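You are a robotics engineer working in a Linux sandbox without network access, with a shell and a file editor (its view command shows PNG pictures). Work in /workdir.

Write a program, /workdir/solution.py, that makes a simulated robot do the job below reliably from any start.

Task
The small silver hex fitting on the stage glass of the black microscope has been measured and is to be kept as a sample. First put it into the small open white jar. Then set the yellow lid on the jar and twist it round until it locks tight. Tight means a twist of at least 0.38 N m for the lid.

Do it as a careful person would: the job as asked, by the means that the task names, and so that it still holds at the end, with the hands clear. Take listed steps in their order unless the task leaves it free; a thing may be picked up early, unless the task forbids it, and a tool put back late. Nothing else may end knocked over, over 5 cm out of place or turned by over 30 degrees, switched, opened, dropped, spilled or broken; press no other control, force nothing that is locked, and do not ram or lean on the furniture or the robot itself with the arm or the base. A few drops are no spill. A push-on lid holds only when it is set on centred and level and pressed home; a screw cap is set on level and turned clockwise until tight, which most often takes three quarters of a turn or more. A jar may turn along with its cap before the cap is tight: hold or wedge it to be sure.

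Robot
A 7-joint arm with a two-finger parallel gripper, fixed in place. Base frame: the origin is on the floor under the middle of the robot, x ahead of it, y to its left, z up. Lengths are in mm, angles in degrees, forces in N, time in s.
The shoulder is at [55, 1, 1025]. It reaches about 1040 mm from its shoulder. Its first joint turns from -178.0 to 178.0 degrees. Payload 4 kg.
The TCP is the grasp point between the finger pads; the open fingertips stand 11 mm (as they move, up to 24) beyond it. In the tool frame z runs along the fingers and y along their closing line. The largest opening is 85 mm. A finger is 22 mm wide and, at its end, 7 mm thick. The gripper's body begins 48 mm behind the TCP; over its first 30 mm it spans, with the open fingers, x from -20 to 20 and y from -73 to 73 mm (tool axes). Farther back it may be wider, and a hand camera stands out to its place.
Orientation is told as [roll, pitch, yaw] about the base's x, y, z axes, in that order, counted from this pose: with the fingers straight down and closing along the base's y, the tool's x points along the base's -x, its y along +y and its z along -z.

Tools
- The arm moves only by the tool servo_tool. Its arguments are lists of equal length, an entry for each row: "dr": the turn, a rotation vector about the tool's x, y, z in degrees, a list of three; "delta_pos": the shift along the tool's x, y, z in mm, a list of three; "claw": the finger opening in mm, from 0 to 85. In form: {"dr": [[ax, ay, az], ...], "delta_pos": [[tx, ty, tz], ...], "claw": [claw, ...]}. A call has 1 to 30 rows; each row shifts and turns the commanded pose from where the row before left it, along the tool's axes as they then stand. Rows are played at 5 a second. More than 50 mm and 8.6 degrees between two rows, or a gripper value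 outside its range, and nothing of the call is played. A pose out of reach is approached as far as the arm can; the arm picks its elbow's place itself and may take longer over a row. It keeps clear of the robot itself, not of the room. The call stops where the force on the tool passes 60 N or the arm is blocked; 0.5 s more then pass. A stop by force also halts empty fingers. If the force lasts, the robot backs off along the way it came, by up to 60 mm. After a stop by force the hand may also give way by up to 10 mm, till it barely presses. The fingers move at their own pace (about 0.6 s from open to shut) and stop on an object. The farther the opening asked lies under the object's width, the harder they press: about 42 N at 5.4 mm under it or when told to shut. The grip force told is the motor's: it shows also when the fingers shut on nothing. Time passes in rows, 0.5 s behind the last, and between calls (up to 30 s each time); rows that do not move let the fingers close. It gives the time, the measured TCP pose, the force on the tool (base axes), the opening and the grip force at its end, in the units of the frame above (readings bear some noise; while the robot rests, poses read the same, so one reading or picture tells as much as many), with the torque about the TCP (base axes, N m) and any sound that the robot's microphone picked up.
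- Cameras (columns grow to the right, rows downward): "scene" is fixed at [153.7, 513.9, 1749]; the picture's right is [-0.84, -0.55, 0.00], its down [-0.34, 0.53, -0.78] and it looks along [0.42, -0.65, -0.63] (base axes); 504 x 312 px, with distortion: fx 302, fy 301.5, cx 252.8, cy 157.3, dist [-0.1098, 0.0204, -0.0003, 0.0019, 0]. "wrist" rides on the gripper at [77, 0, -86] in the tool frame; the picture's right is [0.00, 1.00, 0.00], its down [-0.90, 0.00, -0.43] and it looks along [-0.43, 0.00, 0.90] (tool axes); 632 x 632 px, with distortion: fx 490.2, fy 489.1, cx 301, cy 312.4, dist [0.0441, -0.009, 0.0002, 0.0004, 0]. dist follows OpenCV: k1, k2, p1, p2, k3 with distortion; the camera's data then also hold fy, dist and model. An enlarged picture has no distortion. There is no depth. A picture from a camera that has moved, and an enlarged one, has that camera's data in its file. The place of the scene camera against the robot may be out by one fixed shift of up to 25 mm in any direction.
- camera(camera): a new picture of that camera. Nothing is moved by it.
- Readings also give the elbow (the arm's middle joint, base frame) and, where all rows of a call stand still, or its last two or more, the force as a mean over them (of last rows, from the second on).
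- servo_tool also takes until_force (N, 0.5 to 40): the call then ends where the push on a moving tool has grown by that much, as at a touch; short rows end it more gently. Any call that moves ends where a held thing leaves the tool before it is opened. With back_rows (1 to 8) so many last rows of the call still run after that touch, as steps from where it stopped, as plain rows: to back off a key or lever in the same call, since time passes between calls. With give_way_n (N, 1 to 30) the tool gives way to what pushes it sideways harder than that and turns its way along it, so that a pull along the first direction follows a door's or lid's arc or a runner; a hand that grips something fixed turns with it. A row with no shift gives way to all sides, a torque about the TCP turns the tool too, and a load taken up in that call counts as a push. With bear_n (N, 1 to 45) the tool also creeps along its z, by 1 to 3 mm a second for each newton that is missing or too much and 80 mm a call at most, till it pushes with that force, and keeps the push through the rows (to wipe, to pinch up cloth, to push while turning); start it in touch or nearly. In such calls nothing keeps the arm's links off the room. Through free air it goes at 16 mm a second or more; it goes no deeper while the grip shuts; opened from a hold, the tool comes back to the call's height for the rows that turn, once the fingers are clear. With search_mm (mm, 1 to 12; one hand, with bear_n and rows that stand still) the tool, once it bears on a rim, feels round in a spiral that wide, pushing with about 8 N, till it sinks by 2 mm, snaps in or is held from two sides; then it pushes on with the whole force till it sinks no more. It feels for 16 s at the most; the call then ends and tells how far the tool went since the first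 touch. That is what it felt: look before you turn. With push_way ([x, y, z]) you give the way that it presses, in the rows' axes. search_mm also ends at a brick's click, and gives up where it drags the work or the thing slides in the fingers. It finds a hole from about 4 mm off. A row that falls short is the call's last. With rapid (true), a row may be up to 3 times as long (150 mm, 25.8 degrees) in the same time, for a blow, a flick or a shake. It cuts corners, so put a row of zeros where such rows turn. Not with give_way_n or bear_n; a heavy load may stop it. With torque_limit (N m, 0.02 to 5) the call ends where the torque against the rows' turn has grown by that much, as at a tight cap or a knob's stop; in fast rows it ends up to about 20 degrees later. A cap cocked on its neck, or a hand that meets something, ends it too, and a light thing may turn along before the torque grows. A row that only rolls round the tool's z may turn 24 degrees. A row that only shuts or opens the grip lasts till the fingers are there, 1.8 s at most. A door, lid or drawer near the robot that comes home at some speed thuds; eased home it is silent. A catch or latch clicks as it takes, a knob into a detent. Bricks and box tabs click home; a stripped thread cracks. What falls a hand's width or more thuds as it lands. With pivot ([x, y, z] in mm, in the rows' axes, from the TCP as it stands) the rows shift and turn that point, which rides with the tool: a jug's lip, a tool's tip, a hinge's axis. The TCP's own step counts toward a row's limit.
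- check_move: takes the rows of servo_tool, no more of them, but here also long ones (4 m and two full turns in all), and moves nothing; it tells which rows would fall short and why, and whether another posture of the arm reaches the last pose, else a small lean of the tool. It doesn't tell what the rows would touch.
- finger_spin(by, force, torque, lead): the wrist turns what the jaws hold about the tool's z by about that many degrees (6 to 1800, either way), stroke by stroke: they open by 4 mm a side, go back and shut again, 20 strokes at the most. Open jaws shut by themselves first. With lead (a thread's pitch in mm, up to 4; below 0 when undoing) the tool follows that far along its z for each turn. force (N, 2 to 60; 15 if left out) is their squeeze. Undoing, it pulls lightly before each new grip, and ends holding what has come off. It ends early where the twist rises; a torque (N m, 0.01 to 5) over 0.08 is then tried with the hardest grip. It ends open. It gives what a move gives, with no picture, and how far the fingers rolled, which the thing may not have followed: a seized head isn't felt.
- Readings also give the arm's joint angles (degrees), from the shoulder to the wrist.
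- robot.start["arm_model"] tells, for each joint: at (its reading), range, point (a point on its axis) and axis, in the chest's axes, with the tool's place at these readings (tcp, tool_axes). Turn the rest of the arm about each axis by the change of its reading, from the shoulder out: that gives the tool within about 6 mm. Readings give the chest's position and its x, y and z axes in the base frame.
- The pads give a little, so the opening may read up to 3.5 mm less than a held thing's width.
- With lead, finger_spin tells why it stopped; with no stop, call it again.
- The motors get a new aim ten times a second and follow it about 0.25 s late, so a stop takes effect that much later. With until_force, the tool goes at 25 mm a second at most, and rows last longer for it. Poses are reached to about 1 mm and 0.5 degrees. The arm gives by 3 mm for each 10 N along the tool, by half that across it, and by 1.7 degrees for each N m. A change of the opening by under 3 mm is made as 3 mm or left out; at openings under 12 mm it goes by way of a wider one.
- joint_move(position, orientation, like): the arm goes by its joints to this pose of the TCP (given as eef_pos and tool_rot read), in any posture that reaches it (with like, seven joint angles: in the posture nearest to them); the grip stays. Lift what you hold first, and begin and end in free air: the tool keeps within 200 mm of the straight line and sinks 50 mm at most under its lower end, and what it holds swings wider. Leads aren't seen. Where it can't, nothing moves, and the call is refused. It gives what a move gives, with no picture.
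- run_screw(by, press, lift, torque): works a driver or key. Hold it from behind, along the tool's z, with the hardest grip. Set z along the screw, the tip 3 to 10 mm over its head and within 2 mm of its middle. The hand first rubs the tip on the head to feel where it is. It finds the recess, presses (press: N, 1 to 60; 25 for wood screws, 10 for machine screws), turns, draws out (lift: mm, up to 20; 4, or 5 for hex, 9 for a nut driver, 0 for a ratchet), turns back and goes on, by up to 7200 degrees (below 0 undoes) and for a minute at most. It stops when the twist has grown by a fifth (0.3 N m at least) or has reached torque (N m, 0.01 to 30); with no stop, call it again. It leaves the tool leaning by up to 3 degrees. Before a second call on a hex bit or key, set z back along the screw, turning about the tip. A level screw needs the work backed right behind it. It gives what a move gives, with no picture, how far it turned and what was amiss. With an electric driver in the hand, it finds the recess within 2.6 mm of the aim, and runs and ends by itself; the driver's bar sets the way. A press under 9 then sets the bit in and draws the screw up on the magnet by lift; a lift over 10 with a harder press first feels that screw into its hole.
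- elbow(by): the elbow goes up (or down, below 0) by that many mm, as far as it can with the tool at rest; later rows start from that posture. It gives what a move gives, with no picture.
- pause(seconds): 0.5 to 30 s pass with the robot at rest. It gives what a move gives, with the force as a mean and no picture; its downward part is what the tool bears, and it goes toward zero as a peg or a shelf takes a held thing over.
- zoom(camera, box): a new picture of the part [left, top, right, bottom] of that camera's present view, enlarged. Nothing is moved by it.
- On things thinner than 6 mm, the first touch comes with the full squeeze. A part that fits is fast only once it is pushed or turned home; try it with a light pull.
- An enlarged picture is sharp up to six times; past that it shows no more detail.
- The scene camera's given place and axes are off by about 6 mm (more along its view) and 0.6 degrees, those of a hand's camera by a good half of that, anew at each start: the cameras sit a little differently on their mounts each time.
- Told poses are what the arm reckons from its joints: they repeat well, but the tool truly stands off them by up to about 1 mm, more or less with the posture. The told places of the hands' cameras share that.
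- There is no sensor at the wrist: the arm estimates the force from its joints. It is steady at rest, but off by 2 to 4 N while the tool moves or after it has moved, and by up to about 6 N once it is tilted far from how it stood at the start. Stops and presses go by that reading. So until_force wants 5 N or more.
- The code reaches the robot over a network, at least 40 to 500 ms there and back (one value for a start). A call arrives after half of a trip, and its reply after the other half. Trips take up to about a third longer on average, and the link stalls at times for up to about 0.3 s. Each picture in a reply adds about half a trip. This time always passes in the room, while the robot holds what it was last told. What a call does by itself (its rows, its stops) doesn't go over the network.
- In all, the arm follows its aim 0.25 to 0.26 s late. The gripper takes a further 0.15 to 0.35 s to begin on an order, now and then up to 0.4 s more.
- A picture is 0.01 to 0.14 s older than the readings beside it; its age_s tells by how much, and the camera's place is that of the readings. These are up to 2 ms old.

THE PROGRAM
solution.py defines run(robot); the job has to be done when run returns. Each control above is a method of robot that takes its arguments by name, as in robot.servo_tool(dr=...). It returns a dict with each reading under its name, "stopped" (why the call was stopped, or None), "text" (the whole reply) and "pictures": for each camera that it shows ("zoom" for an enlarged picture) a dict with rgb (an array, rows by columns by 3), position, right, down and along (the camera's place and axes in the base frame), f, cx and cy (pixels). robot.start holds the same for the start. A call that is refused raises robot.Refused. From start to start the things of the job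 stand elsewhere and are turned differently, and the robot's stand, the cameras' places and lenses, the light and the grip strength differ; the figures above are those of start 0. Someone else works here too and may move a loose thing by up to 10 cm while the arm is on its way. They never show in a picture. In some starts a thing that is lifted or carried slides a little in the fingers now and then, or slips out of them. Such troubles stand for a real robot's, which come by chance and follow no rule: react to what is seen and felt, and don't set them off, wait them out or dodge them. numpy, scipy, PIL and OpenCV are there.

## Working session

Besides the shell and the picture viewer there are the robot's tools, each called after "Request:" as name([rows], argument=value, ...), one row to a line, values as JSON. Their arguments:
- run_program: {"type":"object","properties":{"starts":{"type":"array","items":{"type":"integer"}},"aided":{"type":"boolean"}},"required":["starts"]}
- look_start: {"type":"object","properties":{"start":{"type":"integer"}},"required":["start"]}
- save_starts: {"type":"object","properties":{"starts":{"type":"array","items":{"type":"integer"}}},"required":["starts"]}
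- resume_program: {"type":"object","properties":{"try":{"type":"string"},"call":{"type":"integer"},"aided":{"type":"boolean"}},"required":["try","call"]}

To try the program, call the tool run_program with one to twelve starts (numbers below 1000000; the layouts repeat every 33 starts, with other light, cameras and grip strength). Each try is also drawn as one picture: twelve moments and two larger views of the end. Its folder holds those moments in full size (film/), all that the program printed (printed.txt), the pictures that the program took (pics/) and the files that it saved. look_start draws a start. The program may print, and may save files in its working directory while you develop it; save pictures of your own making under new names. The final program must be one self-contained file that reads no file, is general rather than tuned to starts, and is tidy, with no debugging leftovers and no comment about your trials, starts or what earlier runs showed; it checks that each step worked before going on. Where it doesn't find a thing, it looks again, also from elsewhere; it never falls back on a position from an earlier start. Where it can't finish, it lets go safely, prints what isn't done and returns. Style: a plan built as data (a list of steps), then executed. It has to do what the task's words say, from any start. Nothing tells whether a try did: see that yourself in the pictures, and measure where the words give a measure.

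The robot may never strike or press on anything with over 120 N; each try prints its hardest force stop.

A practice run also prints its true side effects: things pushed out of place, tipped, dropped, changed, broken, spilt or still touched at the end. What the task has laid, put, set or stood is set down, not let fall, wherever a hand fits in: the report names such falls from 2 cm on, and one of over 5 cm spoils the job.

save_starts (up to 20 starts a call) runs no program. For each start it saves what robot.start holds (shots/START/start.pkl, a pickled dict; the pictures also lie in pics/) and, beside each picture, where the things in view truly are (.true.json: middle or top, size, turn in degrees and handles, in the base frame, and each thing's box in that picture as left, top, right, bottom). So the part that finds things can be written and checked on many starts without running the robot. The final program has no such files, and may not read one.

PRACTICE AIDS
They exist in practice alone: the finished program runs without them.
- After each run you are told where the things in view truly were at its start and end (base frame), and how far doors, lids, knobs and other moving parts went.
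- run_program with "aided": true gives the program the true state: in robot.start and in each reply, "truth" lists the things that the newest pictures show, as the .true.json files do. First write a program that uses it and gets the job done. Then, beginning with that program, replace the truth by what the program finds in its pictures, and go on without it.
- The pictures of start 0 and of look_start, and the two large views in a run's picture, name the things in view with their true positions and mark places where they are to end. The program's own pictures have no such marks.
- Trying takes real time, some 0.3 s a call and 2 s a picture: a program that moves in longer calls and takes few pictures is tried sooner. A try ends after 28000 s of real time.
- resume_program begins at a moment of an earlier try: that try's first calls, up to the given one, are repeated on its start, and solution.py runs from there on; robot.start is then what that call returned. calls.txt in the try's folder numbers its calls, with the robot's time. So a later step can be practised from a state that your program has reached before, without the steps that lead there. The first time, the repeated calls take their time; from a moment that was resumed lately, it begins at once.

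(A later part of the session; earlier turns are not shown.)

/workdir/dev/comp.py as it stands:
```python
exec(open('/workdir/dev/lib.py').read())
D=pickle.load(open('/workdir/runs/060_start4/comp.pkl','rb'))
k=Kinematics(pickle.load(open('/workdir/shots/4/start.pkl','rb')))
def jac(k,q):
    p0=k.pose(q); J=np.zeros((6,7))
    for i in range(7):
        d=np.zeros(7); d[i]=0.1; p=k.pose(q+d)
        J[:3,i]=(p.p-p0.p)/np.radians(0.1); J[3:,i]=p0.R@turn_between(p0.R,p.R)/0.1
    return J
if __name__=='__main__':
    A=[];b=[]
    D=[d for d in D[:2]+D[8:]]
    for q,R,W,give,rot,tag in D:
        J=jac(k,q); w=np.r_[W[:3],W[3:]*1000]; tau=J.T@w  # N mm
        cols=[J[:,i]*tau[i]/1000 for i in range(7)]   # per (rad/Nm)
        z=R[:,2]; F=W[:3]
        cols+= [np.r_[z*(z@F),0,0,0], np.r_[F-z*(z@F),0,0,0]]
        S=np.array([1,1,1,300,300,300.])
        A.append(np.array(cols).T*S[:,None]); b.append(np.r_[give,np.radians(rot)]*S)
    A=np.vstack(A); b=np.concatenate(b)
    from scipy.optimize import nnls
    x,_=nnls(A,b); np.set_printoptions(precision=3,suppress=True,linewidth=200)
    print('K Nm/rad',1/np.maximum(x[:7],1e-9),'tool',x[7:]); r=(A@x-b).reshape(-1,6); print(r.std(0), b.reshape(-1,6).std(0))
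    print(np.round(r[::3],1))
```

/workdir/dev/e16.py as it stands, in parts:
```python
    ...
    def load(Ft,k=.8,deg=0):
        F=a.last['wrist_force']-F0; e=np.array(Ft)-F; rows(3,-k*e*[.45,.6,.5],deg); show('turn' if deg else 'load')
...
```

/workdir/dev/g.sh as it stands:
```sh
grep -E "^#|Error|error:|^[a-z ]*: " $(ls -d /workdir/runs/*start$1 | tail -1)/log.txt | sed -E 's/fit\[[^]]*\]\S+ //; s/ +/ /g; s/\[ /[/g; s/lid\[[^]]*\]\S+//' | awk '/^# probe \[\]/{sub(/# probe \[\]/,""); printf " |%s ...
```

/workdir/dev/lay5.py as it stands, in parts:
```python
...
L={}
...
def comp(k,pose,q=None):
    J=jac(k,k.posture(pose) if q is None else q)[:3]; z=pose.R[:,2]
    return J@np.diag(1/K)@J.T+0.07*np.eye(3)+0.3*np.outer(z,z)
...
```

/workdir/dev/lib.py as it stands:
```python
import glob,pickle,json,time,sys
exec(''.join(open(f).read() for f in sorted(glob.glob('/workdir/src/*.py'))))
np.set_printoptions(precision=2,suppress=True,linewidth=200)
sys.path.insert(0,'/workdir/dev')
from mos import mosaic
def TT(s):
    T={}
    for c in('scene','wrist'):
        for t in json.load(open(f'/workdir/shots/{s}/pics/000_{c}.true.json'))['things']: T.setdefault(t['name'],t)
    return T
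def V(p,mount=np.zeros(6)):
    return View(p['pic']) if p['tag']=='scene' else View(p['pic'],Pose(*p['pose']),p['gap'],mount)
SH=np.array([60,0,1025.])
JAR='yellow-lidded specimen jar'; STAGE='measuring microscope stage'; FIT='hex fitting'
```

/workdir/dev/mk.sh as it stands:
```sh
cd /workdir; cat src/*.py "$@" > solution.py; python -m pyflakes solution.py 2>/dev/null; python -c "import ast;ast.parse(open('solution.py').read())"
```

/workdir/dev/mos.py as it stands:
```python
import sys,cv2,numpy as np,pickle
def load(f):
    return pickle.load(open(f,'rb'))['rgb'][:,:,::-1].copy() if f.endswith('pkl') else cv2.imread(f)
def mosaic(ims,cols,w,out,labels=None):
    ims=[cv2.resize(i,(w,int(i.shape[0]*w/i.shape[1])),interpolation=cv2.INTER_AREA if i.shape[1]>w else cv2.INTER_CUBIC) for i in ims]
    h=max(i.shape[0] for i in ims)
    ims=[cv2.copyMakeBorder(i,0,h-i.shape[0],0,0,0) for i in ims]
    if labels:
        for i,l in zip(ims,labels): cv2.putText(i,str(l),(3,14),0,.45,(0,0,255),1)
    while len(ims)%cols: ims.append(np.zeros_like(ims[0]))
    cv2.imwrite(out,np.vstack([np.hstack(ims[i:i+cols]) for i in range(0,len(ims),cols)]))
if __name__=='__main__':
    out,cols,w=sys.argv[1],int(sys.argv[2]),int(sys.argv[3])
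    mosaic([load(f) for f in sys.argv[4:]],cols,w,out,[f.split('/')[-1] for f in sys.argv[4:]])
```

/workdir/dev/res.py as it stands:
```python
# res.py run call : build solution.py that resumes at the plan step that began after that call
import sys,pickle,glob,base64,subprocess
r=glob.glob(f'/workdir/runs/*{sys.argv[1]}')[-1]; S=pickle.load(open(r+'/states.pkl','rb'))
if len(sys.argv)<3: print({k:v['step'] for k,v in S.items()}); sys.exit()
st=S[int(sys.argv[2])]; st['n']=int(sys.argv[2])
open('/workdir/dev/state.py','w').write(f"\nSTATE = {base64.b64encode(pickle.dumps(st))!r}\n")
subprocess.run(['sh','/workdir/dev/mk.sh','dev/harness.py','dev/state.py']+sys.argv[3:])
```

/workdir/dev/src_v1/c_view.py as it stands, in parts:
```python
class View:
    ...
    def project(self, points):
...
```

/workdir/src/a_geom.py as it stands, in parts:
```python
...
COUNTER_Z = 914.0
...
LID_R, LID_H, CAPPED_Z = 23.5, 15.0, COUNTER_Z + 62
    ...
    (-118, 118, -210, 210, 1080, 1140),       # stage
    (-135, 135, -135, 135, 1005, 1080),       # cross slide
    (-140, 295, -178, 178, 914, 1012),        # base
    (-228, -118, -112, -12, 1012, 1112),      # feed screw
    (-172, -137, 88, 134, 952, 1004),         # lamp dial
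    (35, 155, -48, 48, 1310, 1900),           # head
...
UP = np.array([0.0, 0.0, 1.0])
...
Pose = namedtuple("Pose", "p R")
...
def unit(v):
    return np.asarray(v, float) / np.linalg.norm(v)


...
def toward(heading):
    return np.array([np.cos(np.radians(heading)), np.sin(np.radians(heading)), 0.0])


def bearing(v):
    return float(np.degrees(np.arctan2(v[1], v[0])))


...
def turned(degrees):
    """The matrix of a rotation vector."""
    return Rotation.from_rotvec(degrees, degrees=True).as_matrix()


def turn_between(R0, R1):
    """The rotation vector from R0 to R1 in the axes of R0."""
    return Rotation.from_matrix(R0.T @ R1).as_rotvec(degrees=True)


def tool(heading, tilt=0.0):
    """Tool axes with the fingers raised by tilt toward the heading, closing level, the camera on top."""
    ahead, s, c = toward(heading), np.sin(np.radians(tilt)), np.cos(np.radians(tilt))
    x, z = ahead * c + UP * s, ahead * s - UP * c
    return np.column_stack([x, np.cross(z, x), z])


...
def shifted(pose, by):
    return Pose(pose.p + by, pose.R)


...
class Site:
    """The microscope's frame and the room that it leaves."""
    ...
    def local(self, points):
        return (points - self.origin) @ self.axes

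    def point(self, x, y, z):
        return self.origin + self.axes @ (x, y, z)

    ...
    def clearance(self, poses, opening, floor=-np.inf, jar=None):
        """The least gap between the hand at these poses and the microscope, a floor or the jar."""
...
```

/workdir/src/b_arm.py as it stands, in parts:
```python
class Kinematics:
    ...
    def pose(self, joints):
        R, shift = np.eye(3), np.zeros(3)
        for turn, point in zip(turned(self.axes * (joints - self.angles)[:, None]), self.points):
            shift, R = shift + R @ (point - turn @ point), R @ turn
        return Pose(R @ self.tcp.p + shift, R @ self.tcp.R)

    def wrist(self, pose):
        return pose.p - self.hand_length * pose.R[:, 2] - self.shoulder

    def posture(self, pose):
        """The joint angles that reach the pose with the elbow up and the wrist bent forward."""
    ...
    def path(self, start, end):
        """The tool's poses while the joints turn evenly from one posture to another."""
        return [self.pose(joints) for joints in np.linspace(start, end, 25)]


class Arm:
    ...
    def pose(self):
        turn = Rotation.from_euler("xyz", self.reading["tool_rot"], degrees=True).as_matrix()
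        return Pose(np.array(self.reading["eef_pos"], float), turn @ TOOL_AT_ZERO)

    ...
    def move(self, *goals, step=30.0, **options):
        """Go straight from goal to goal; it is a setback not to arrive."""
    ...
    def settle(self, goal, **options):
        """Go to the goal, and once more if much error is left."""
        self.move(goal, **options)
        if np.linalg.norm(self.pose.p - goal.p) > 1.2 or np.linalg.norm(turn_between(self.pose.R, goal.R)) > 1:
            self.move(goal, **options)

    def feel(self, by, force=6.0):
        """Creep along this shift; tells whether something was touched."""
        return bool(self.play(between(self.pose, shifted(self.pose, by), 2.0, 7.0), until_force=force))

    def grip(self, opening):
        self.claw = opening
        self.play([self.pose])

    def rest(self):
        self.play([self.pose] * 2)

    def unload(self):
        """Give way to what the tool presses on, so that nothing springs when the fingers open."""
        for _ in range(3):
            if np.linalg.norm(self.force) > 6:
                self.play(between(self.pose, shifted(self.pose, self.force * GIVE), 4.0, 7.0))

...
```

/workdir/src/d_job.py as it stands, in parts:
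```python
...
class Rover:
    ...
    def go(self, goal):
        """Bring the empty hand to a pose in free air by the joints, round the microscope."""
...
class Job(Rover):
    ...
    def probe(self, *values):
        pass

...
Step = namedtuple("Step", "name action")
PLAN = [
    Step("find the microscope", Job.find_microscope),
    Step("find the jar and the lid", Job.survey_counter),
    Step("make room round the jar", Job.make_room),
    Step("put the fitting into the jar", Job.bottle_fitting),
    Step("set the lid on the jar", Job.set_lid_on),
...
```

```bash
cd /workdir && cat > dev/x14.py <<'EOF'

SL, GAM, AL, GOAL = 40, 10, 67, np.array([13., 30, 42])
def experiment(j):
    arm, axes, site = j.arm, j.site.axes, j.site
    heading = site.yaw - AL; ahead = toward(heading)
    x, y, _ = site.local(j.jar); jar = site.point(x, y - 1.5, CAPPED_Z)
    edge = jar + toward(heading + 90) * LID_R
    R = turned(-ahead * SL) @ tool(heading + GAM, 90); n = R[:, 0]
    touch = Pose(edge - R @ (-11, 0, 11) - ahead * 5, R)
    j.go(shifted(touch, n * 50)); arm.grip(0)
    arm.settle(shifted(touch, UP * 7), until_force=8); arm.rest(); tare = np.r_[arm.force, arm.torque]
    print('# tare', tare); j.probe()
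    arm.feel(-UP * 14); print('# touch', (arm.pose.p - touch.p) @ axes, arm.force - tare[:3]); j.probe()
    cmd, start, data = arm.pose, arm.pose.p, []
    for k in range(12):
        force = arm.force - tare[:3]
        step = 0.75 * (force - axes @ unit(GOAL) * min(54, np.linalg.norm(force) * 0.6 + 24))
        lag = cmd.p - arm.pose.p
        while np.linalg.norm(lag + step) > 40.5: step = step - unit(lag + step) * 0.3
        m = int(np.linalg.norm(step) / 4) + 1
        arm.reading = j.robot.servo_tool(dr=[[0, 0, 0]] * m, delta_pos=[(cmd.R.T @ step / m).tolist()] * m, claw=[0] * m)
        cmd = shifted(cmd, step); W = np.r_[arm.force, arm.torque] - tare; rot = cmd.R @ turn_between(cmd.R, arm.pose.R)
        a = toward(bearing(arm.pose.R[:, 0]) - 90); give = arm.pose.p - cmd.p
        print('# F', W[:3] @ axes, round(np.linalg.norm(arm.force)), 'T', round(-W[:3] @ a * LID_R / 1000, 2), 'give', give @ axes, round(np.linalg.norm(give), 1), 'rot', rot @ axes, 'moved', (arm.pose.p - start) @ axes, arm.reading['stopped'] or ''); j.probe()
        if arm.reading['stopped']: break
        data.append((arm.joints, cmd.R, W, give, rot, None))
        if (arm.pose.p - start) @ ahead > 14: break
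    import pickle; pickle.dump(data, open('comp.pkl', 'wb'))
    arm.unload(); arm.move(shifted(arm.pose, n * 15)); arm.rest(); print('# after', arm.force - tare[:3]); j.probe()
PLAN[:] = PLAN[:[p.name for p in PLAN].index("twist the lid tight")] + [Step("twist the lid tight", experiment)]
ATTEMPTS = 1
EOF
python dev/res.py 062_start4; python - <<'EOF'
import pickle
S=pickle.load(open('/workdir/runs/062_start4/states.pkl','rb')); print(S.keys())
EOF
python dev/res.py 062_start4 120 dev/x14.py
```

```text
{104: 'wedge the jar', 120: 'twist the lid tight'}
dict_keys([104, 120])
```

Request:
resume_program(try="runs/062_start4", call=120, aided=true)

```text
start 4: the program ran to its end; ended at 273 s after 20 calls; force stops 0; side effects: none; picture: runs/063_start4/film.png
truly, at the start (base frame, mm): hex fitting middle [743.0, -209.0, 1155.0], turned -68.0 degrees; yellow-lidded specimen jar middle [738.0, 131.0, 943.0], turned -35.0 degrees; measuring microscope lamp dial middle [591.0, -140.0, 978.0], turned to 180.0 degrees (shut 0.0, open 180.0); lid middle [550.0, 256.0, 921.0], turned -90.0 degrees
truly, at the end (base frame, mm): yellow-lidded specimen jar middle [633.0, -44.0, 943.0], turned -108.0 degrees; lid middle [633.0, -44.0, 968.0], turned -143.0 degrees; measuring microscope cross slide middle [739.0, -250.0, 1062.0], slid to 0.0 (shut -20.0, open 20.0); third counter unit shallow drawer middle [680.0, 105.0, 766.0], slid to 0.0 (shut 0.0, open 394.0); measuring microscope stage middle [740.0, -251.0, 1114.0], slid to 0.0 (shut -20.0, open 20.0); instrument case middle [900.0, 176.0, 944.0], turned -90.0 degrees; measuring microscope front feed screw middle [574.0, -313.0, 1062.0], turned to 0.0 degrees (shut -3600.0, open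 3600.0); fourth counter unit shallow drawer middle [680.0, -360.0, 765.0], slid to 0.0 (shut 0.0, open 394.0); instrument case middle [850.0, 376.0, 927.0], turned -93.0 degrees
truly, parts that move: measuring microscope lamp dial turns from 0 (shut) to 180 (open) degrees: 180 at the start, 180 to 180 on the way, 180 at the end; third counter unit shallow drawer slides from 0 (shut) to 394 (open) mm: 0 at the start, 0 to 0 on the way, 0 at the end; measuring microscope cross slide slides from -20 (shut) to 20 (open) mm: 0 at the start, 0 to 0 on the way, 0 at the end; measuring microscope stage slides from -20 (shut) to 20 (open) mm: 0 at the start, 0 to 0 on the way, 0 at the end; measuring microscope front feed screw turns from -3600 (shut) to 3600 (open) degrees: 0 at the start, 0 to 0 on the way, 0 at the end; fourth counter unit shallow drawer slides from 0 (shut) to 394 (open) mm: 0 at the start, 0 to 0 on the way, 0 at the end
```

```bash
cd /workdir && sh dev/g.sh 4 220
```

```text
# tare [4.3 -2. -0. 0.1 0. -0.4] | jar[640, -43, 943]y-105t0  REL -27
# touch [0.9 0. -1.8] [-1.7 0.1 -0.9] | jar[639, -43, 943]y-105t0  REL -27
# F [6.2 10.9 21.4] 25 T 0.17 give [3.4 7.9 14.5] 16.9 rot [-0.5 -1. 0.8] moved [-2.5 -2.6 -1. ]  | jar[637, -45, 943]y-105t1  REL -28
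# F [8. 19.2 31.4] 38 T 0.33 give [6. 13.9 21.3] 26.1 rot [-0.4 -1.6 1. ] moved [-2.4 -4.9 -1.2]  | jar[636, -45, 942]y-106t1  REL -31
# F [9.3 24.4 34.5] 43 T 0.41 give [8.1 18.2 25.3] 32.2 rot [-0.5 -1.9 1.5] moved [-2.8 -5.8 -1.2]  | jar[635, -45, 942]y-107t1  REL -33
# F [6.8 25.2 38.7] 46 T 0.45 give [10.5 20.4 28.5] 36.6 rot [-0.7 -2.1 1.9] moved [-2.6 -6.5 -1.7]  | jar[635, -45, 942]y-108t1  REL -34
# F [-1.8 1.8 -0.3] 3 T 0.06 give [15. 21.6 30.2] 40.0 rot [-1.2 -2.1 2.6] moved [-2.3 -8. -1.3] stopped in row 2: the arm was blocked (hand on something outside); the commanded pose is now the measured one | jar[633, -4
# after [-1.8 0.6 -3.4] | jar[633, -44, 943]y-108t0  REL -35
```

```bash
cd /workdir && grep -o "stopped in row.*" runs/06[23]_start4/log.txt | cut -c1-200; ls runs/063_start4/film; python - <<'EOF'
import cv2,glob,sys
sys.path.insert(0,'/workdir/dev')
from mos import mosaic
f=sorted(glob.glob('/workdir/runs/063_start4/film/*'))
print([cv2.imread(x).shape for x in f[:2]])
import pickle
EOF
ls runs/063_start4/pics | tail -8
```

```text
runs/062_start4/log.txt:stopped in row 12: the force on the tool changed by as much as was asked; the commanded pose now lies on the row's line, as far al
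runs/062_start4/log.txt:stopped in row 6: the force on the tool changed by as much as was asked; the commanded pose now lies on the row's line, as far alo
runs/062_start4/log.txt:stopped in row 8: the force on the tool changed by as much as was asked; the commanded pose now lies on the row's line, as far alo
runs/062_start4/log.txt:stopped in row 2: the arm was blocked (hand on something outside); the commanded pose is now the measured one
runs/063_start4/log.txt:stopped in row 7: the force on the tool changed by as much as was asked; the commanded pose now lies on the row's line, as far alo
runs/063_start4/log.txt:stopped in row 2: the arm was blocked (hand on something outside); the commanded pose is now the measured one
runs/063_start4/log.txt:stopped in row 2: the arm was blocked (hand on something outside); the commanded pose is now the measured one
00_216s.png
01_216s.png
02_229s.png
03_229s.png
04_242s.png
05_242s.png
06_256s.png
07_256s.png
08_270s.png
09_270s.png
10_273s.png
11_273s.png
[(400, 640, 3), (400, 640, 3)]
163_wrist.json
163_wrist.png
165_wrist.json
165_wrist.png
168_wrist.json
168_wrist.png
171_wrist.json
171_wrist.png
```

View /workdir/runs/063_start4/film.png

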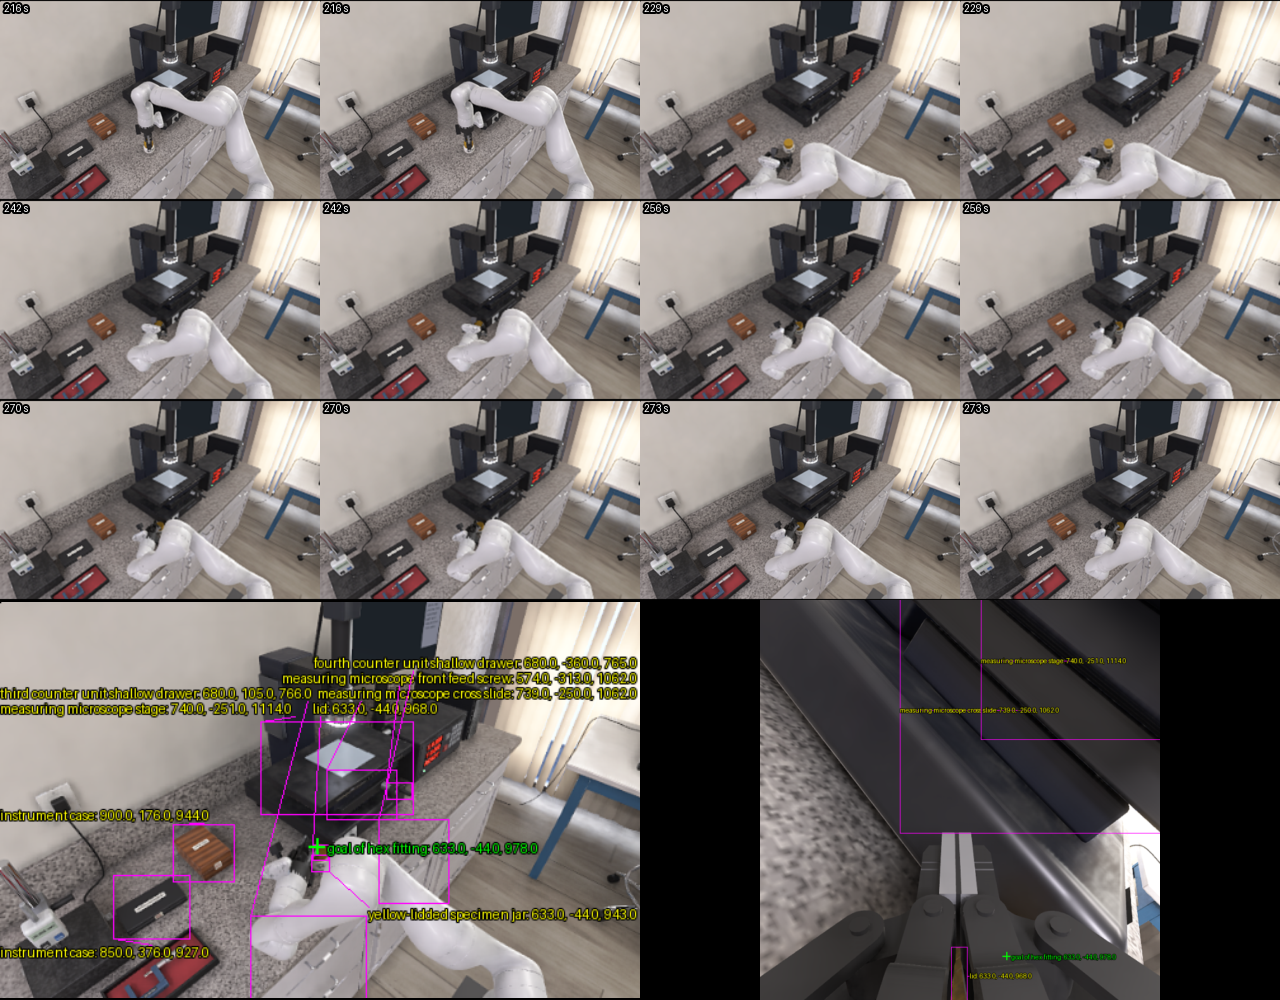

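```bash
cd /workdir/dev && python - <<'EOF'
from lay5 import *
s,site,k=L[(-680,250)]
for q,R,W,give,rot,_ in pickle.load(open('/workdir/runs/063_start4/comp.pkl','rb')):
    p=k.pose(q); F=W[:3]
    print(q.round(),'F',F,'M',W[3:],'give',give,'pred',comp(k,p,q)@F,'z',p.p)
    # line of action in tool frame at x=-11
    Q=np.cross(F,W[3:]*1000)/(F@F); Qt=p.R.T@Q; Ft=p.R.T@F; print('   contact',Qt+Ft*(-11-Qt[0])/Ft[0],'F tool',Ft)
print(site.clearance([p],0), site.clearance([p],0,COUNTER_Z), k.wrist(p)+k.shoulder)
EOF
grep -h -o "blocked[^;]*" /workdir/runs/*/log.txt | sort | uniq -c; grep -l "hand on something" /workdir/runs/*/log.txt
```

```text
[  31.   53.    3.   96.   88.   82. -110.] F [ 6.2  10.95 21.43] M [-0.21 -0.04  0.23] give [ 3.38  7.92 14.54] pred [ 4.71  7.22 13.17] z [658.21 -19.18 983.09]
   contact [-11.     0.34  15.53] F tool [23.15  4.35 -7.93]
[  31.   53.    3.   96.   89.   82. -111.] F [ 8.   19.25 31.43] M [-0.56  0.04  0.31] give [ 5.96 13.85 21.29] pred [ 6.56 13.16 18.92] z [658.33 -21.46 982.86]
   contact [-11.     6.88  19.52] F tool [ 34.33   5.21 -14.72]
[  30.   53.    3.   97.   90.   82. -112.] F [ 9.3  24.35 34.53] M [-0.59  0.09  0.08] give [ 8.1  18.23 25.32] pred [ 7.53 17.07 20.49] z [657.81 -23.41 982.63]
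   contact [-11.     9.26  15.01] F tool [ 39.03   3.83 -18.27]
[  30.   53.    3.   98.   90.   82. -112.] F [ 6.8  25.25 38.73] M [-0.55  0.17  0.09] give [10.48 20.38 28.48] pred [ 6.91 17.34 22.83] z [658.29 -23.82 982.53]
   contact [-11.     7.89  12.96] F tool [ 41.39   7.52 -20.34]
91.67492960535928 19.33685034702637 [ 490.51  235.23 1005.69]
     10 blocked
     10 blocked (hand on something outside)
/workdir/runs/032_start0/log.txt
/workdir/runs/037_start0/log.txt
/workdir/runs/040_start0/log.txt
/workdir/runs/045_start4/log.txt
/workdir/runs/062_start4/log.txt
/workdir/runs/063_start4/log.txt
```

```bash
cd /workdir/dev && cat > lay7.py <<'EOF'
from lay5 import *
def contact2(site,jar,face,al,sl,psi,gam,kind):
    h=site.yaw+face; ahead=toward(h-al-90); out=toward(h-al)
    B=turned(-ahead*sl)@tool(h-al-90+gam,90)   # x=n, z=ahead'
    R=B@turned((0,-(90-psi),0))                 # tip toward -n
    cp=np.array([-11,0,23.6])
    p=Pose(site.point(*jar,CAPPED_Z)+LID_R*out-R@cp,R)
    F=toward(h-90)*14+toward(h)*32+UP*42
    return [p,shifted(p,B[:,0]*25),shifted(p,ahead*10)],unit(F)
if __name__=='__main__':
  keys=[k for k in L if k in [(-630,200),(-530,150),(-680,250),(-530,-50),(-630,-50),(-530,350),(-800,250),(-550,510),(-490,390),(-680,340),(-500,460),(-680,200)]]
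  print(' '*24,' '.join(f"{a:4d},{b:<4d}" for a,b in keys))
  for x in (-105,-50):
   for psi in (30,45,60,75):
    for gam in (0,20,40):
      row=[]
      for key in keys:
        s,site,k=L[key]
        P,u=contact2(site,(x,206),90,66,40,psi,gam,0); e=min(map(k.ease,P))
        row.append(f"{38/np.linalg.norm(comp(k,P[0])@u):3.0f} e{max(e,-.9):4.1f}")
      zz=P[0].R[:,2]@site.axes
      print(f"{x} {psi} {gam:2d} h{bearing(zz):4.0f} t{np.degrees(np.arccos(-zz[2])):3.0f} c{site.clearance(P,0,COUNTER_Z):3.0f}",' '.join(row))
EOF
python lay7.py
```

```text
                         -630,200  -530,150  -680,250  -530,-50  -630,-50  -530,350  -800,250  -550,510  -490,390  -680,340  -680,200  -500,460 
-105 30  0 h-114 t 48 c  1  59 e-0.9  63 e-0.2  58 e-0.9  67 e-0.9  65 e-0.9  60 e 1.0  56 e-0.9  55 e 1.0  61 e 1.0  55 e-0.8  59 e-0.9  58 e 1.0
-105 30 20 h-108 t 39 c  2  55 e 0.0  59 e 0.8  53 e-0.8  62 e-0.9  60 e-0.9  55 e 1.0  52 e-0.9  51 e 1.0  56 e 1.0  51 e 0.0  55 e-0.9  54 e 1.0
-105 30 40 h-105 t 30 c  7  51 e 0.5  55 e 1.0  50 e 0.0  56 e-0.5  57 e-0.9  52 e 1.0  50 e-0.9  49 e 1.0  54 e 1.0  48 e 0.2  51 e-0.6  52 e 1.0
-105 45  0 h -99 t 57 c 36  59 e 0.1  65 e 0.4  56 e 0.0  70 e-0.9  66 e-0.9  61 e 1.0  53 e-0.9  54 e 1.0  62 e 1.0  54 e 0.4  57 e-0.8  59 e 1.0
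-105 45 20 h -88 t 46 c 31  53 e 1.0  58 e 1.0  50 e 0.7  61 e-0.7  59 e-0.9  54 e 1.0  49 e-0.8  49 e 1.0  55 e 1.0  48 e 1.0  51 e 0.5  53 e 1.0
-105 45 40 h -77 t 34 c 16  48 e 1.0  52 e 1.0  45 e 1.0  54 e 0.8  52 e-0.6  49 e 1.0  45 e-0.4  45 e 1.0  51 e 1.0  44 e 1.0  46 e 0.9  49 e 1.0
-105 60  0 h -86 t 67 c 62  61 e 0.9  69 e 0.8  57 e 0.8  72 e-0.9  67 e-0.9  64 e 1.0  50 e-0.7  57 e 1.0  66 e 1.0  55 e 1.0  58 e 0.5  63 e 1.0
-105 60 20 h -73 t 55 c 50  53 e 1.0  60 e 1.0  50 e 1.0  63 e 0.3  58 e-0.7  55 e 1.0  45 e 0.2  50 e 1.0  56 e 1.0  48 e 1.0  51 e 1.0  54 e 1.0
-105 60 40 h -57 t 42 c 22  46 e 1.0  52 e 1.0  43 e 1.0  55 e 1.0  50 e 0.7  48 e 1.0  40 e 0.8  45 e 0.8  50 e 1.0  42 e 1.0  44 e 1.0  49 e 0.9
-105 75  0 h -76 t 79 c 38  64 e 1.0  75 e 1.0  59 e 1.0  75 e-0.9  66 e-0.9  71 e 1.0  49 e 0.2  62 e 1.0  74 e 1.0  57 e 1.0  60 e 1.0  70 e 1.0
-105 75 20 h -61 t 66 c 61  56 e 1.0  65 e 1.0  52 e 1.0  65 e 0.9  58 e 0.5  60 e 1.0  45 e 1.0  53 e 1.0  62 e 0.5  50 e 1.0  53 e 1.0  59 e 0.5
-105 75 40 h -43 t 53 c 29  48 e 1.0  55 e 1.0  45 e 1.0  57 e 1.0  51 e 1.0  53 e 0.7  39 e 1.0  52 e 0.4  56 e 0.1  44 e 1.0  45 e 1.0  57 e 0.4
-50 30  0 h-114 t 48 c  1  59 e-0.9  61 e-0.9  57 e-0.9  66 e-0.9  64 e-0.9  57 e 0.8  55 e-0.9  53 e 0.7  58 e 1.0  55 e-0.9  58 e-0.9  56 e 1.0
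-50 30 20 h-108 t 39 c  2  55 e-0.9  57 e 0.2  53 e-0.9  62 e-0.9  59 e-0.9  53 e 1.0  52 e-0.9  49 e 1.0  54 e 1.0  52 e-0.7  54 e-0.9  52 e 1.0
-50 30 40 h-105 t 30 c  7  51 e-0.7  53 e 0.9  51 e-0.7  58 e-0.9  55 e-0.9  50 e 1.0  49 e-0.9  47 e 1.0  51 e 1.0  49 e-0.5  52 e-0.8  49 e 1.0
-50 45  0 h -99 t 57 c 36  57 e-0.8  62 e 0.0  54 e-0.6  68 e-0.9  64 e-0.9  58 e 1.0  52 e-0.9  52 e 1.0  58 e 1.0  52 e-0.4  56 e-0.9  56 e 1.0
-50 45 20 h -88 t 46 c 31  51 e 0.4  56 e 1.0  49 e-0.0  60 e-0.9  58 e-0.9  51 e 1.0  48 e-0.9  46 e 1.0  52 e 1.0  47 e 0.3  50 e-0.4  50 e 1.0
-50 45 40 h -77 t 34 c 16  46 e 0.9  50 e 1.0  44 e 0.4  53 e 0.3  52 e-0.7  47 e 1.0  44 e-0.9  43 e 1.0  48 e 1.0  43 e 0.6  45 e 0.2  46 e 1.0
-50 60  0 h -86 t 67 c 62  57 e 0.5  65 e 0.6  53 e 0.1  69 e-0.9  65 e-0.9  60 e 1.0  49 e-0.9  53 e 1.0  62 e 1.0  51 e 0.6  54 e-0.4  58 e 1.0
-50 60 20 h -73 t 55 c 50  51 e 1.0  57 e 1.0  47 e 1.0  60 e-0.0  56 e-0.7  52 e 1.0  44 e-0.5  47 e 1.0  53 e 1.0  46 e 1.0  49 e 0.7  51 e 1.0
-50 60 40 h -57 t 42 c 22  44 e 1.0  49 e 1.0  41 e 1.0  52 e 1.0  48 e 0.1  46 e 1.0  39 e 0.1  42 e 0.9  47 e 1.0  40 e 1.0  42 e 1.0  45 e 1.0
-50 75  0 h -76 t 79 c 38  59 e 1.0  69 e 0.9  54 e 0.9  70 e-0.9  63 e-0.9  65 e 1.0  45 e-0.6  57 e 1.0  68 e 1.0  53 e 1.0  55 e 0.6  64 e 1.0
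-50 75 20 h -61 t 66 c 60  52 e 1.0  60 e 1.0  48 e 1.0  61 e 0.9  54 e 0.0  55 e 1.0  43 e 0.5  50 e 1.0  57 e 1.0  47 e 1.0  49 e 1.0  54 e 1.0
-50 75 40 h -43 t 53 c 27  45 e 1.0  52 e 1.0  42 e 1.0  54 e 1.0  48 e 1.0  49 e 1.0  37 e 1.0  47 e 0.5  52 e 0.8  41 e 1.0  43 e 1.0  52 e 0.7
```

```bash
cd /workdir/dev && cat > v5.py <<'EOF'
exec(open('/workdir/dev/lib.py').read())
pics,T=pickle.load(open('/workdir/runs/061_start4/pics.pkl','rb')); o,yaw,mount=pickle.load(open('/workdir/runs/061_start4/site.pkl','rb')); print(o,yaw)
site=Site((740,-251),0); ims=[]
def cyl(x0,x1,y,z,r):
    a=np.linspace(0,2*np.pi,25); return [[(x,y+r*np.cos(t),z+r*np.sin(t)) for t in a] for x in (x0,x1)]
def box(x0,x1,y0,y1,z0,z1):
    return [[(x0,y0,z0),(x0,y1,z0),(x0,y1,z1),(x0,y0,z1),(x0,y0,z0)],[(x0,y1,z0),(x1,y1,z0),(x1,y1,z1),(x0,y1,z1)]]
shapes=cyl(-141,-149,111,978,14)+box(-166,-149,99,123,975,981)+cyl(-160,-176,-62,1062,29)+box(-140,0,-178,178,930,1005)+box(-128,0,-128,128,1040,1080)+box(-118,0,-210,210,1095,1140)+[[(-176,-84,1062),(-226,-84,1062)]]+[[(-264,-200,914),(-264,200,914)]]
for p in pics[-3:]:
    v=V(p,mount); im=(255*(p['pic']['rgb'][:,:,::-1]/255.)**0.55).astype(np.uint8); im=cv2.resize(im,None,fx=1.4,fy=1.4)
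    for sh in shapes:
        P=np.vstack([np.linspace(a,b,8) for a,b in zip(sh,sh[1:])]); uv=v.project(site.origin+P)*1.4
        cv2.polylines(im,[uv.astype(np.int32)],False,(0,255,0),1)
    ims.append(im)
mosaic(ims[:1]+ims[2:],2,885,'/workdir/pics/m.png',list('bd'))
EOF
python v5.py
```

```text
[ 739.02 -252.7     0.  ] -0.11111111111111072
```

View /workdir/pics/m.png

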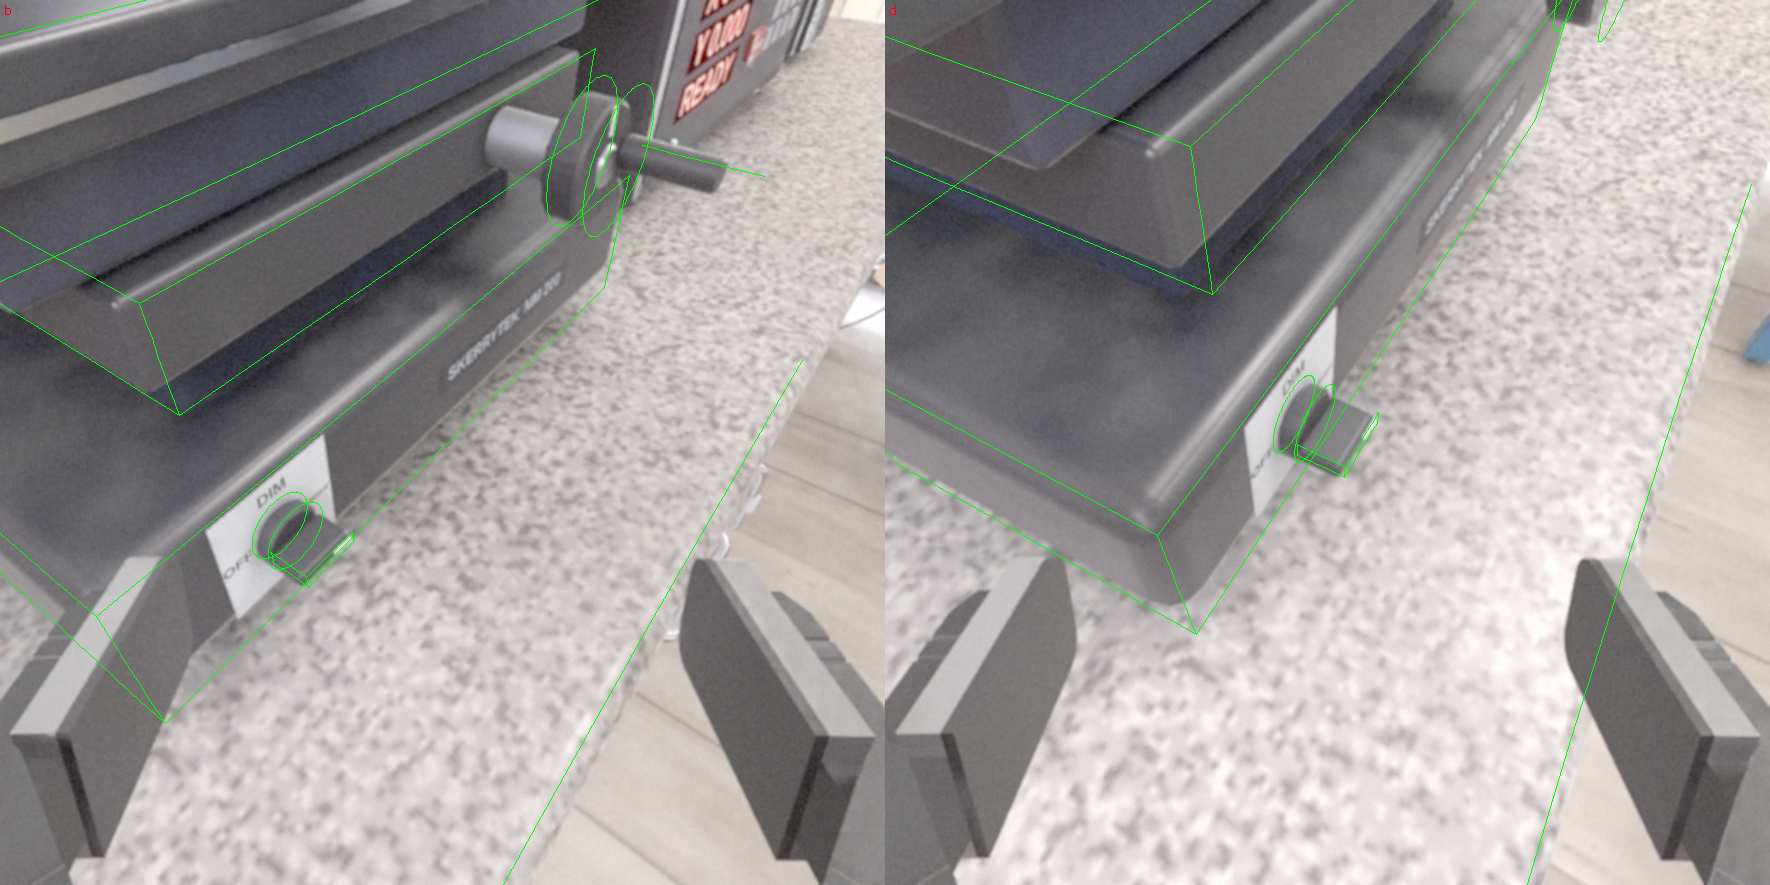

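```bash
cd /workdir && python - <<'EOF'
s=open('src/a_geom.py').read()
s=s.replace("(-135, 135, -135, 135, 1005, 1080),       # cross slide","(-124, 124, -124, 124, 1005, 1080),       # cross slide")
s=s.replace("(-140, 295, -178, 178, 914, 1012),        # base","(-140, 295, -178, 178, 914, 1008),        # base")
s=s.replace("(-228, -118, -112, -12, 1012, 1112),      # feed screw","(-216, -118, -92, -34, 1032, 1092),       # feed screw")
s=s.replace("(-172, -137, 88, 134, 952, 1004),         # lamp dial","(-168, -137, 96, 126, 963, 993),          # lamp dial")
open('src/a_geom.py','w').write(s)
EOF
cd dev && cat > lay8.py <<'EOF'
from lay5 import *
def contact3(site,jar,al,sl,roll):
    h=site.yaw+180; ahead=toward(h-al-90); out=toward(h-al)
    R=tool(h-al+180,sl)@turned((0,0,roll)); n=-R[:,2]
    p=Pose(site.point(*jar,CAPPED_Z)+LID_R*out+n*23.6,R)
    F=toward(h-90)*14+toward(h)*32+UP*42
    return [shifted(p,-ahead*6),shifted(p,n*25),shifted(p,ahead*8)],unit(F)
if __name__=='__main__':
  print(' '*14,' '.join(f"{a:4d},{b:<3d}" for a,b in L))
  for y in (32,):
   for al in (64,):
    for roll in range(-180,180,30):
      row=[]
      for s,site,k in L.values():
        P,u=contact3(site,(-168,y),al,40,roll); e=min(map(k.ease,P))
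        row.append(f"{k.posture(P[0])[6]:4.0f}{max(e,-.9):4.1f}")
      print(f"{y} {al} {roll:4d} c{site.clearance(P,0,COUNTER_Z):3.0f}",' '.join(row))
  print('carry')
  for tilt in (20,30,40,50,60):
    for head in (-30,-15,0):
      row=[]
      for s,site,k in L.values():
        R=tool(site.yaw+head,tilt); P=[Pose(site.point(x,32,COUNTER_Z+56.5+dz)-14*R[:,2],R) for x,dz in ((-168,0),(-210,18),(-210,60))]
        row.append(f"{max(min(map(k.ease,P)),-.9):8.1f}")
      print(f"t{tilt} h{head:3d} c{site.clearance(P[:1],60,COUNTER_Z):3.0f}  ",' '.join(row))
EOF
python lay8.py
```

```text
               -630,200 -600,210 -530,150 -680,250 -530,-50 -630,300 -630,250 -580,250 -630,-50 -530,350 -650,240 -800,250 -550,510 -550,310 -490,390 -580,300 -680,340 -680,200 -500,460 -580,200
32 64 -180 c 38   74 1.0   73 1.0   63 1.0   82 1.0   49 1.0   84 1.0   79 1.0   76 1.0   59 1.0   89 0.8   79 1.0   91 1.0  123 0.3   83 1.0  100 0.4   82 1.0   91 1.0   77 1.0  115 0.2   71 1.0
32 64 -150 c 37   44 1.0   43 1.0   33 1.0   52 1.0   19 1.0   54 1.0   49 1.0   46 1.0   29 1.0   59 0.8   49 1.0   61 1.0   93 0.3   53 1.0   70 0.4   52 1.0   61 1.0   47 1.0   85 0.2   41 1.0
32 64 -120 c 12   14 1.0   13 1.0    3 1.0   22 1.0  -11 1.0   24 1.0   19 1.0   16 1.0   -1 1.0   29 0.8   19 1.0   31 1.0   63 0.3   23 1.0   40 0.4   22 1.0   31 1.0   17 1.0   55 0.2   11 1.0
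32 64  -90 c  0  -16 1.0  -17 1.0  -27 1.0   -8 1.0  -41 1.0   -6 1.0  -11 1.0  -14 1.0  -31 1.0   -1 0.8  -11 1.0    1 1.0   33 0.3   -7 1.0   10 0.4   -8 1.0    1 1.0  -13 1.0   25 0.2  -19 1.0
32 64  -60 c  0  -46 1.0  -47 1.0  -57 1.0  -38 1.0  -71 1.0  -36 1.0  -41 1.0  -44 1.0  -61 1.0  -31 0.8  -41 1.0  -29 1.0    3 0.3  -37 1.0  -20 0.4  -38 1.0  -29 1.0  -43 1.0   -5 0.2  -49 1.0
32 64  -30 c  7  -76 1.0  -77 1.0  -87 1.0  -68 1.0 -101 1.0  -66 1.0  -71 1.0  -74 1.0  -91 1.0  -61 0.8  -71 1.0  -59 1.0  -27 0.3  -67 1.0  -50 0.4  -68 1.0  -59 1.0  -73 1.0  -35 0.2  -79 1.0
32 64    0 c 29 -106 1.0 -107 1.0 -117 1.0  -98 1.0 -131 1.0  -96 1.0 -101 1.0 -104 1.0 -121 1.0  -91 0.8 -101 1.0  -89 1.0  -57 0.3  -97 1.0  -80 0.4  -98 1.0  -89 1.0 -103 1.0  -65 0.2 -109 1.0
32 64   30 c 39 -136 1.0 -137 1.0 -147 1.0 -128 1.0 -161 0.9 -126 1.0 -131 1.0 -134 1.0 -151 1.0 -121 0.8 -131 1.0 -119 1.0  -87 0.3 -127 1.0 -110 0.4 -128 1.0 -119 1.0 -133 1.0  -95 0.2 -139 1.0
32 64   60 c 39 -166 0.5 -167 0.4 -177-0.4 -158 1.0  169 0.1 -156 1.0 -161 0.9 -164 0.7  179-0.7 -151 0.8 -161 0.9 -149 1.0 -117 0.3 -157 1.0 -140 0.4 -158 1.0 -149 1.0 -163 0.8 -125 0.2 -169 0.2
32 64   90 c 22  164 0.5  163 0.6  153 1.0  172-0.1  139 1.0  174-0.4  169 0.1  166 0.3  149 1.0  179-0.6  169 0.1 -179-0.6 -147 0.3  173-0.3 -170-0.1  172-0.3 -179-0.6  167 0.2 -155 0.2  161 0.8
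32 64  120 c 25  134 1.0  133 1.0  123 1.0  142 1.0  109 1.0  144 1.0  139 1.0  136 1.0  119 1.0  149 0.8  139 1.0  151 1.0 -177-0.6  143 1.0  160 0.4  142 1.0  151 1.0  137 1.0  175-0.7  131 1.0
32 64  150 c 25  104 1.0  103 1.0   93 1.0  112 1.0   79 1.0  114 1.0  109 1.0  106 1.0   89 1.0  119 0.8  109 1.0  121 1.0  153 0.3  113 1.0  130 0.4  112 1.0  121 1.0  107 1.0  145 0.2  101 1.0
carry
t20 h-30 c  0        1.0      1.0      1.0      1.0      1.0      1.0      1.0      1.0      1.0      1.0      1.0      1.0      1.0      1.0      1.0      1.0      1.0      1.0      1.0      1.0
t20 h-15 c  0        1.0      1.0      1.0      1.0      1.0      1.0      1.0      1.0      1.0      1.0      1.0      1.0      1.0      1.0      1.0      1.0      1.0      1.0      1.0      1.0
t20 h  0 c  0        1.0      1.0      1.0      1.0      1.0      1.0      1.0      1.0      1.0      1.0      1.0      1.0      1.0      1.0      1.0      1.0      1.0      1.0      1.0      1.0
t30 h-30 c  0        0.6      0.6      0.6      0.7      1.0      0.6      0.6      0.5      1.0      0.6      0.6      1.0      1.0      0.5      0.8      0.5      0.8      0.7      0.9      0.5
t30 h-15 c  5        0.6      0.5      0.5      0.7      0.9      0.8      0.6      0.6      0.9      1.0      0.6      1.0      1.0      0.8      1.0      0.8      0.9      0.6      1.0      0.5
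t30 h  0 c  0        0.8      0.9      0.8      1.0      0.6      1.0      1.0      1.0      0.6      1.0      1.0      1.0      1.0      1.0      1.0      1.0      1.0      0.8      1.0      0.8
t40 h-30 c  0        0.1      0.0     -0.1      0.0      0.8     -0.1     -0.1     -0.2      1.0      0.2     -0.0      0.4      0.6     -0.1      0.5     -0.2      0.0      0.2      0.6      0.0
t40 h-15 c  8       -0.1     -0.0     -0.1      0.1      0.3      0.3      0.1      0.2      0.7      0.8      0.1      0.2      1.0      0.6      1.0      0.5      0.4     -0.1      1.0     -0.0
t40 h  0 c  0        0.5      0.6      0.1      0.7     -0.1      0.9      0.7      0.9      0.1      1.0      0.7      0.7      1.0      1.0      1.0      1.0      1.0      0.5      1.0      0.7
t50 h-30 c  0        0.1     -0.2     -0.9     -0.1      0.4     -0.6     -0.2     -0.4      1.0      0.3     -0.1      0.1      0.6      0.0      0.6     -0.0     -0.3      0.2      0.8     -0.4
t50 h-15 c  8        0.1     -0.1     -0.9      0.2     -0.3      0.5      0.4      0.1      0.4      0.9      0.3     -0.1      1.0      0.5      1.0      0.6      0.4     -0.1      1.0     -0.3
t50 h  0 c  3        0.6      0.4     -0.6      0.8     -0.9      1.0      0.9      0.7     -0.0      1.0      0.9      0.5      1.0      1.0      1.0      1.0      1.0      0.6      1.0      0.2
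t60 h-30 c  0       -0.6     -0.9     -0.9      0.0      0.1     -0.6     -0.4     -0.9      0.8     -0.4     -0.3      0.5      1.0     -0.8     -0.0     -0.6     -0.6      0.0      0.9     -0.9
t60 h-15 c  9       -0.6     -0.9     -0.9      0.3     -0.9      0.3     -0.2     -0.7     -0.2      0.3     -0.1      0.1      1.0     -0.2      0.8     -0.1      0.9     -0.3      1.0     -0.9
t60 h  0 c 11       -0.1     -0.3     -0.9      0.9     -0.9      1.0      0.4      0.1     -0.8      1.0      0.5      0.9      1.0      0.7      1.0      0.8      1.0      0.4      1.0     -0.5
```

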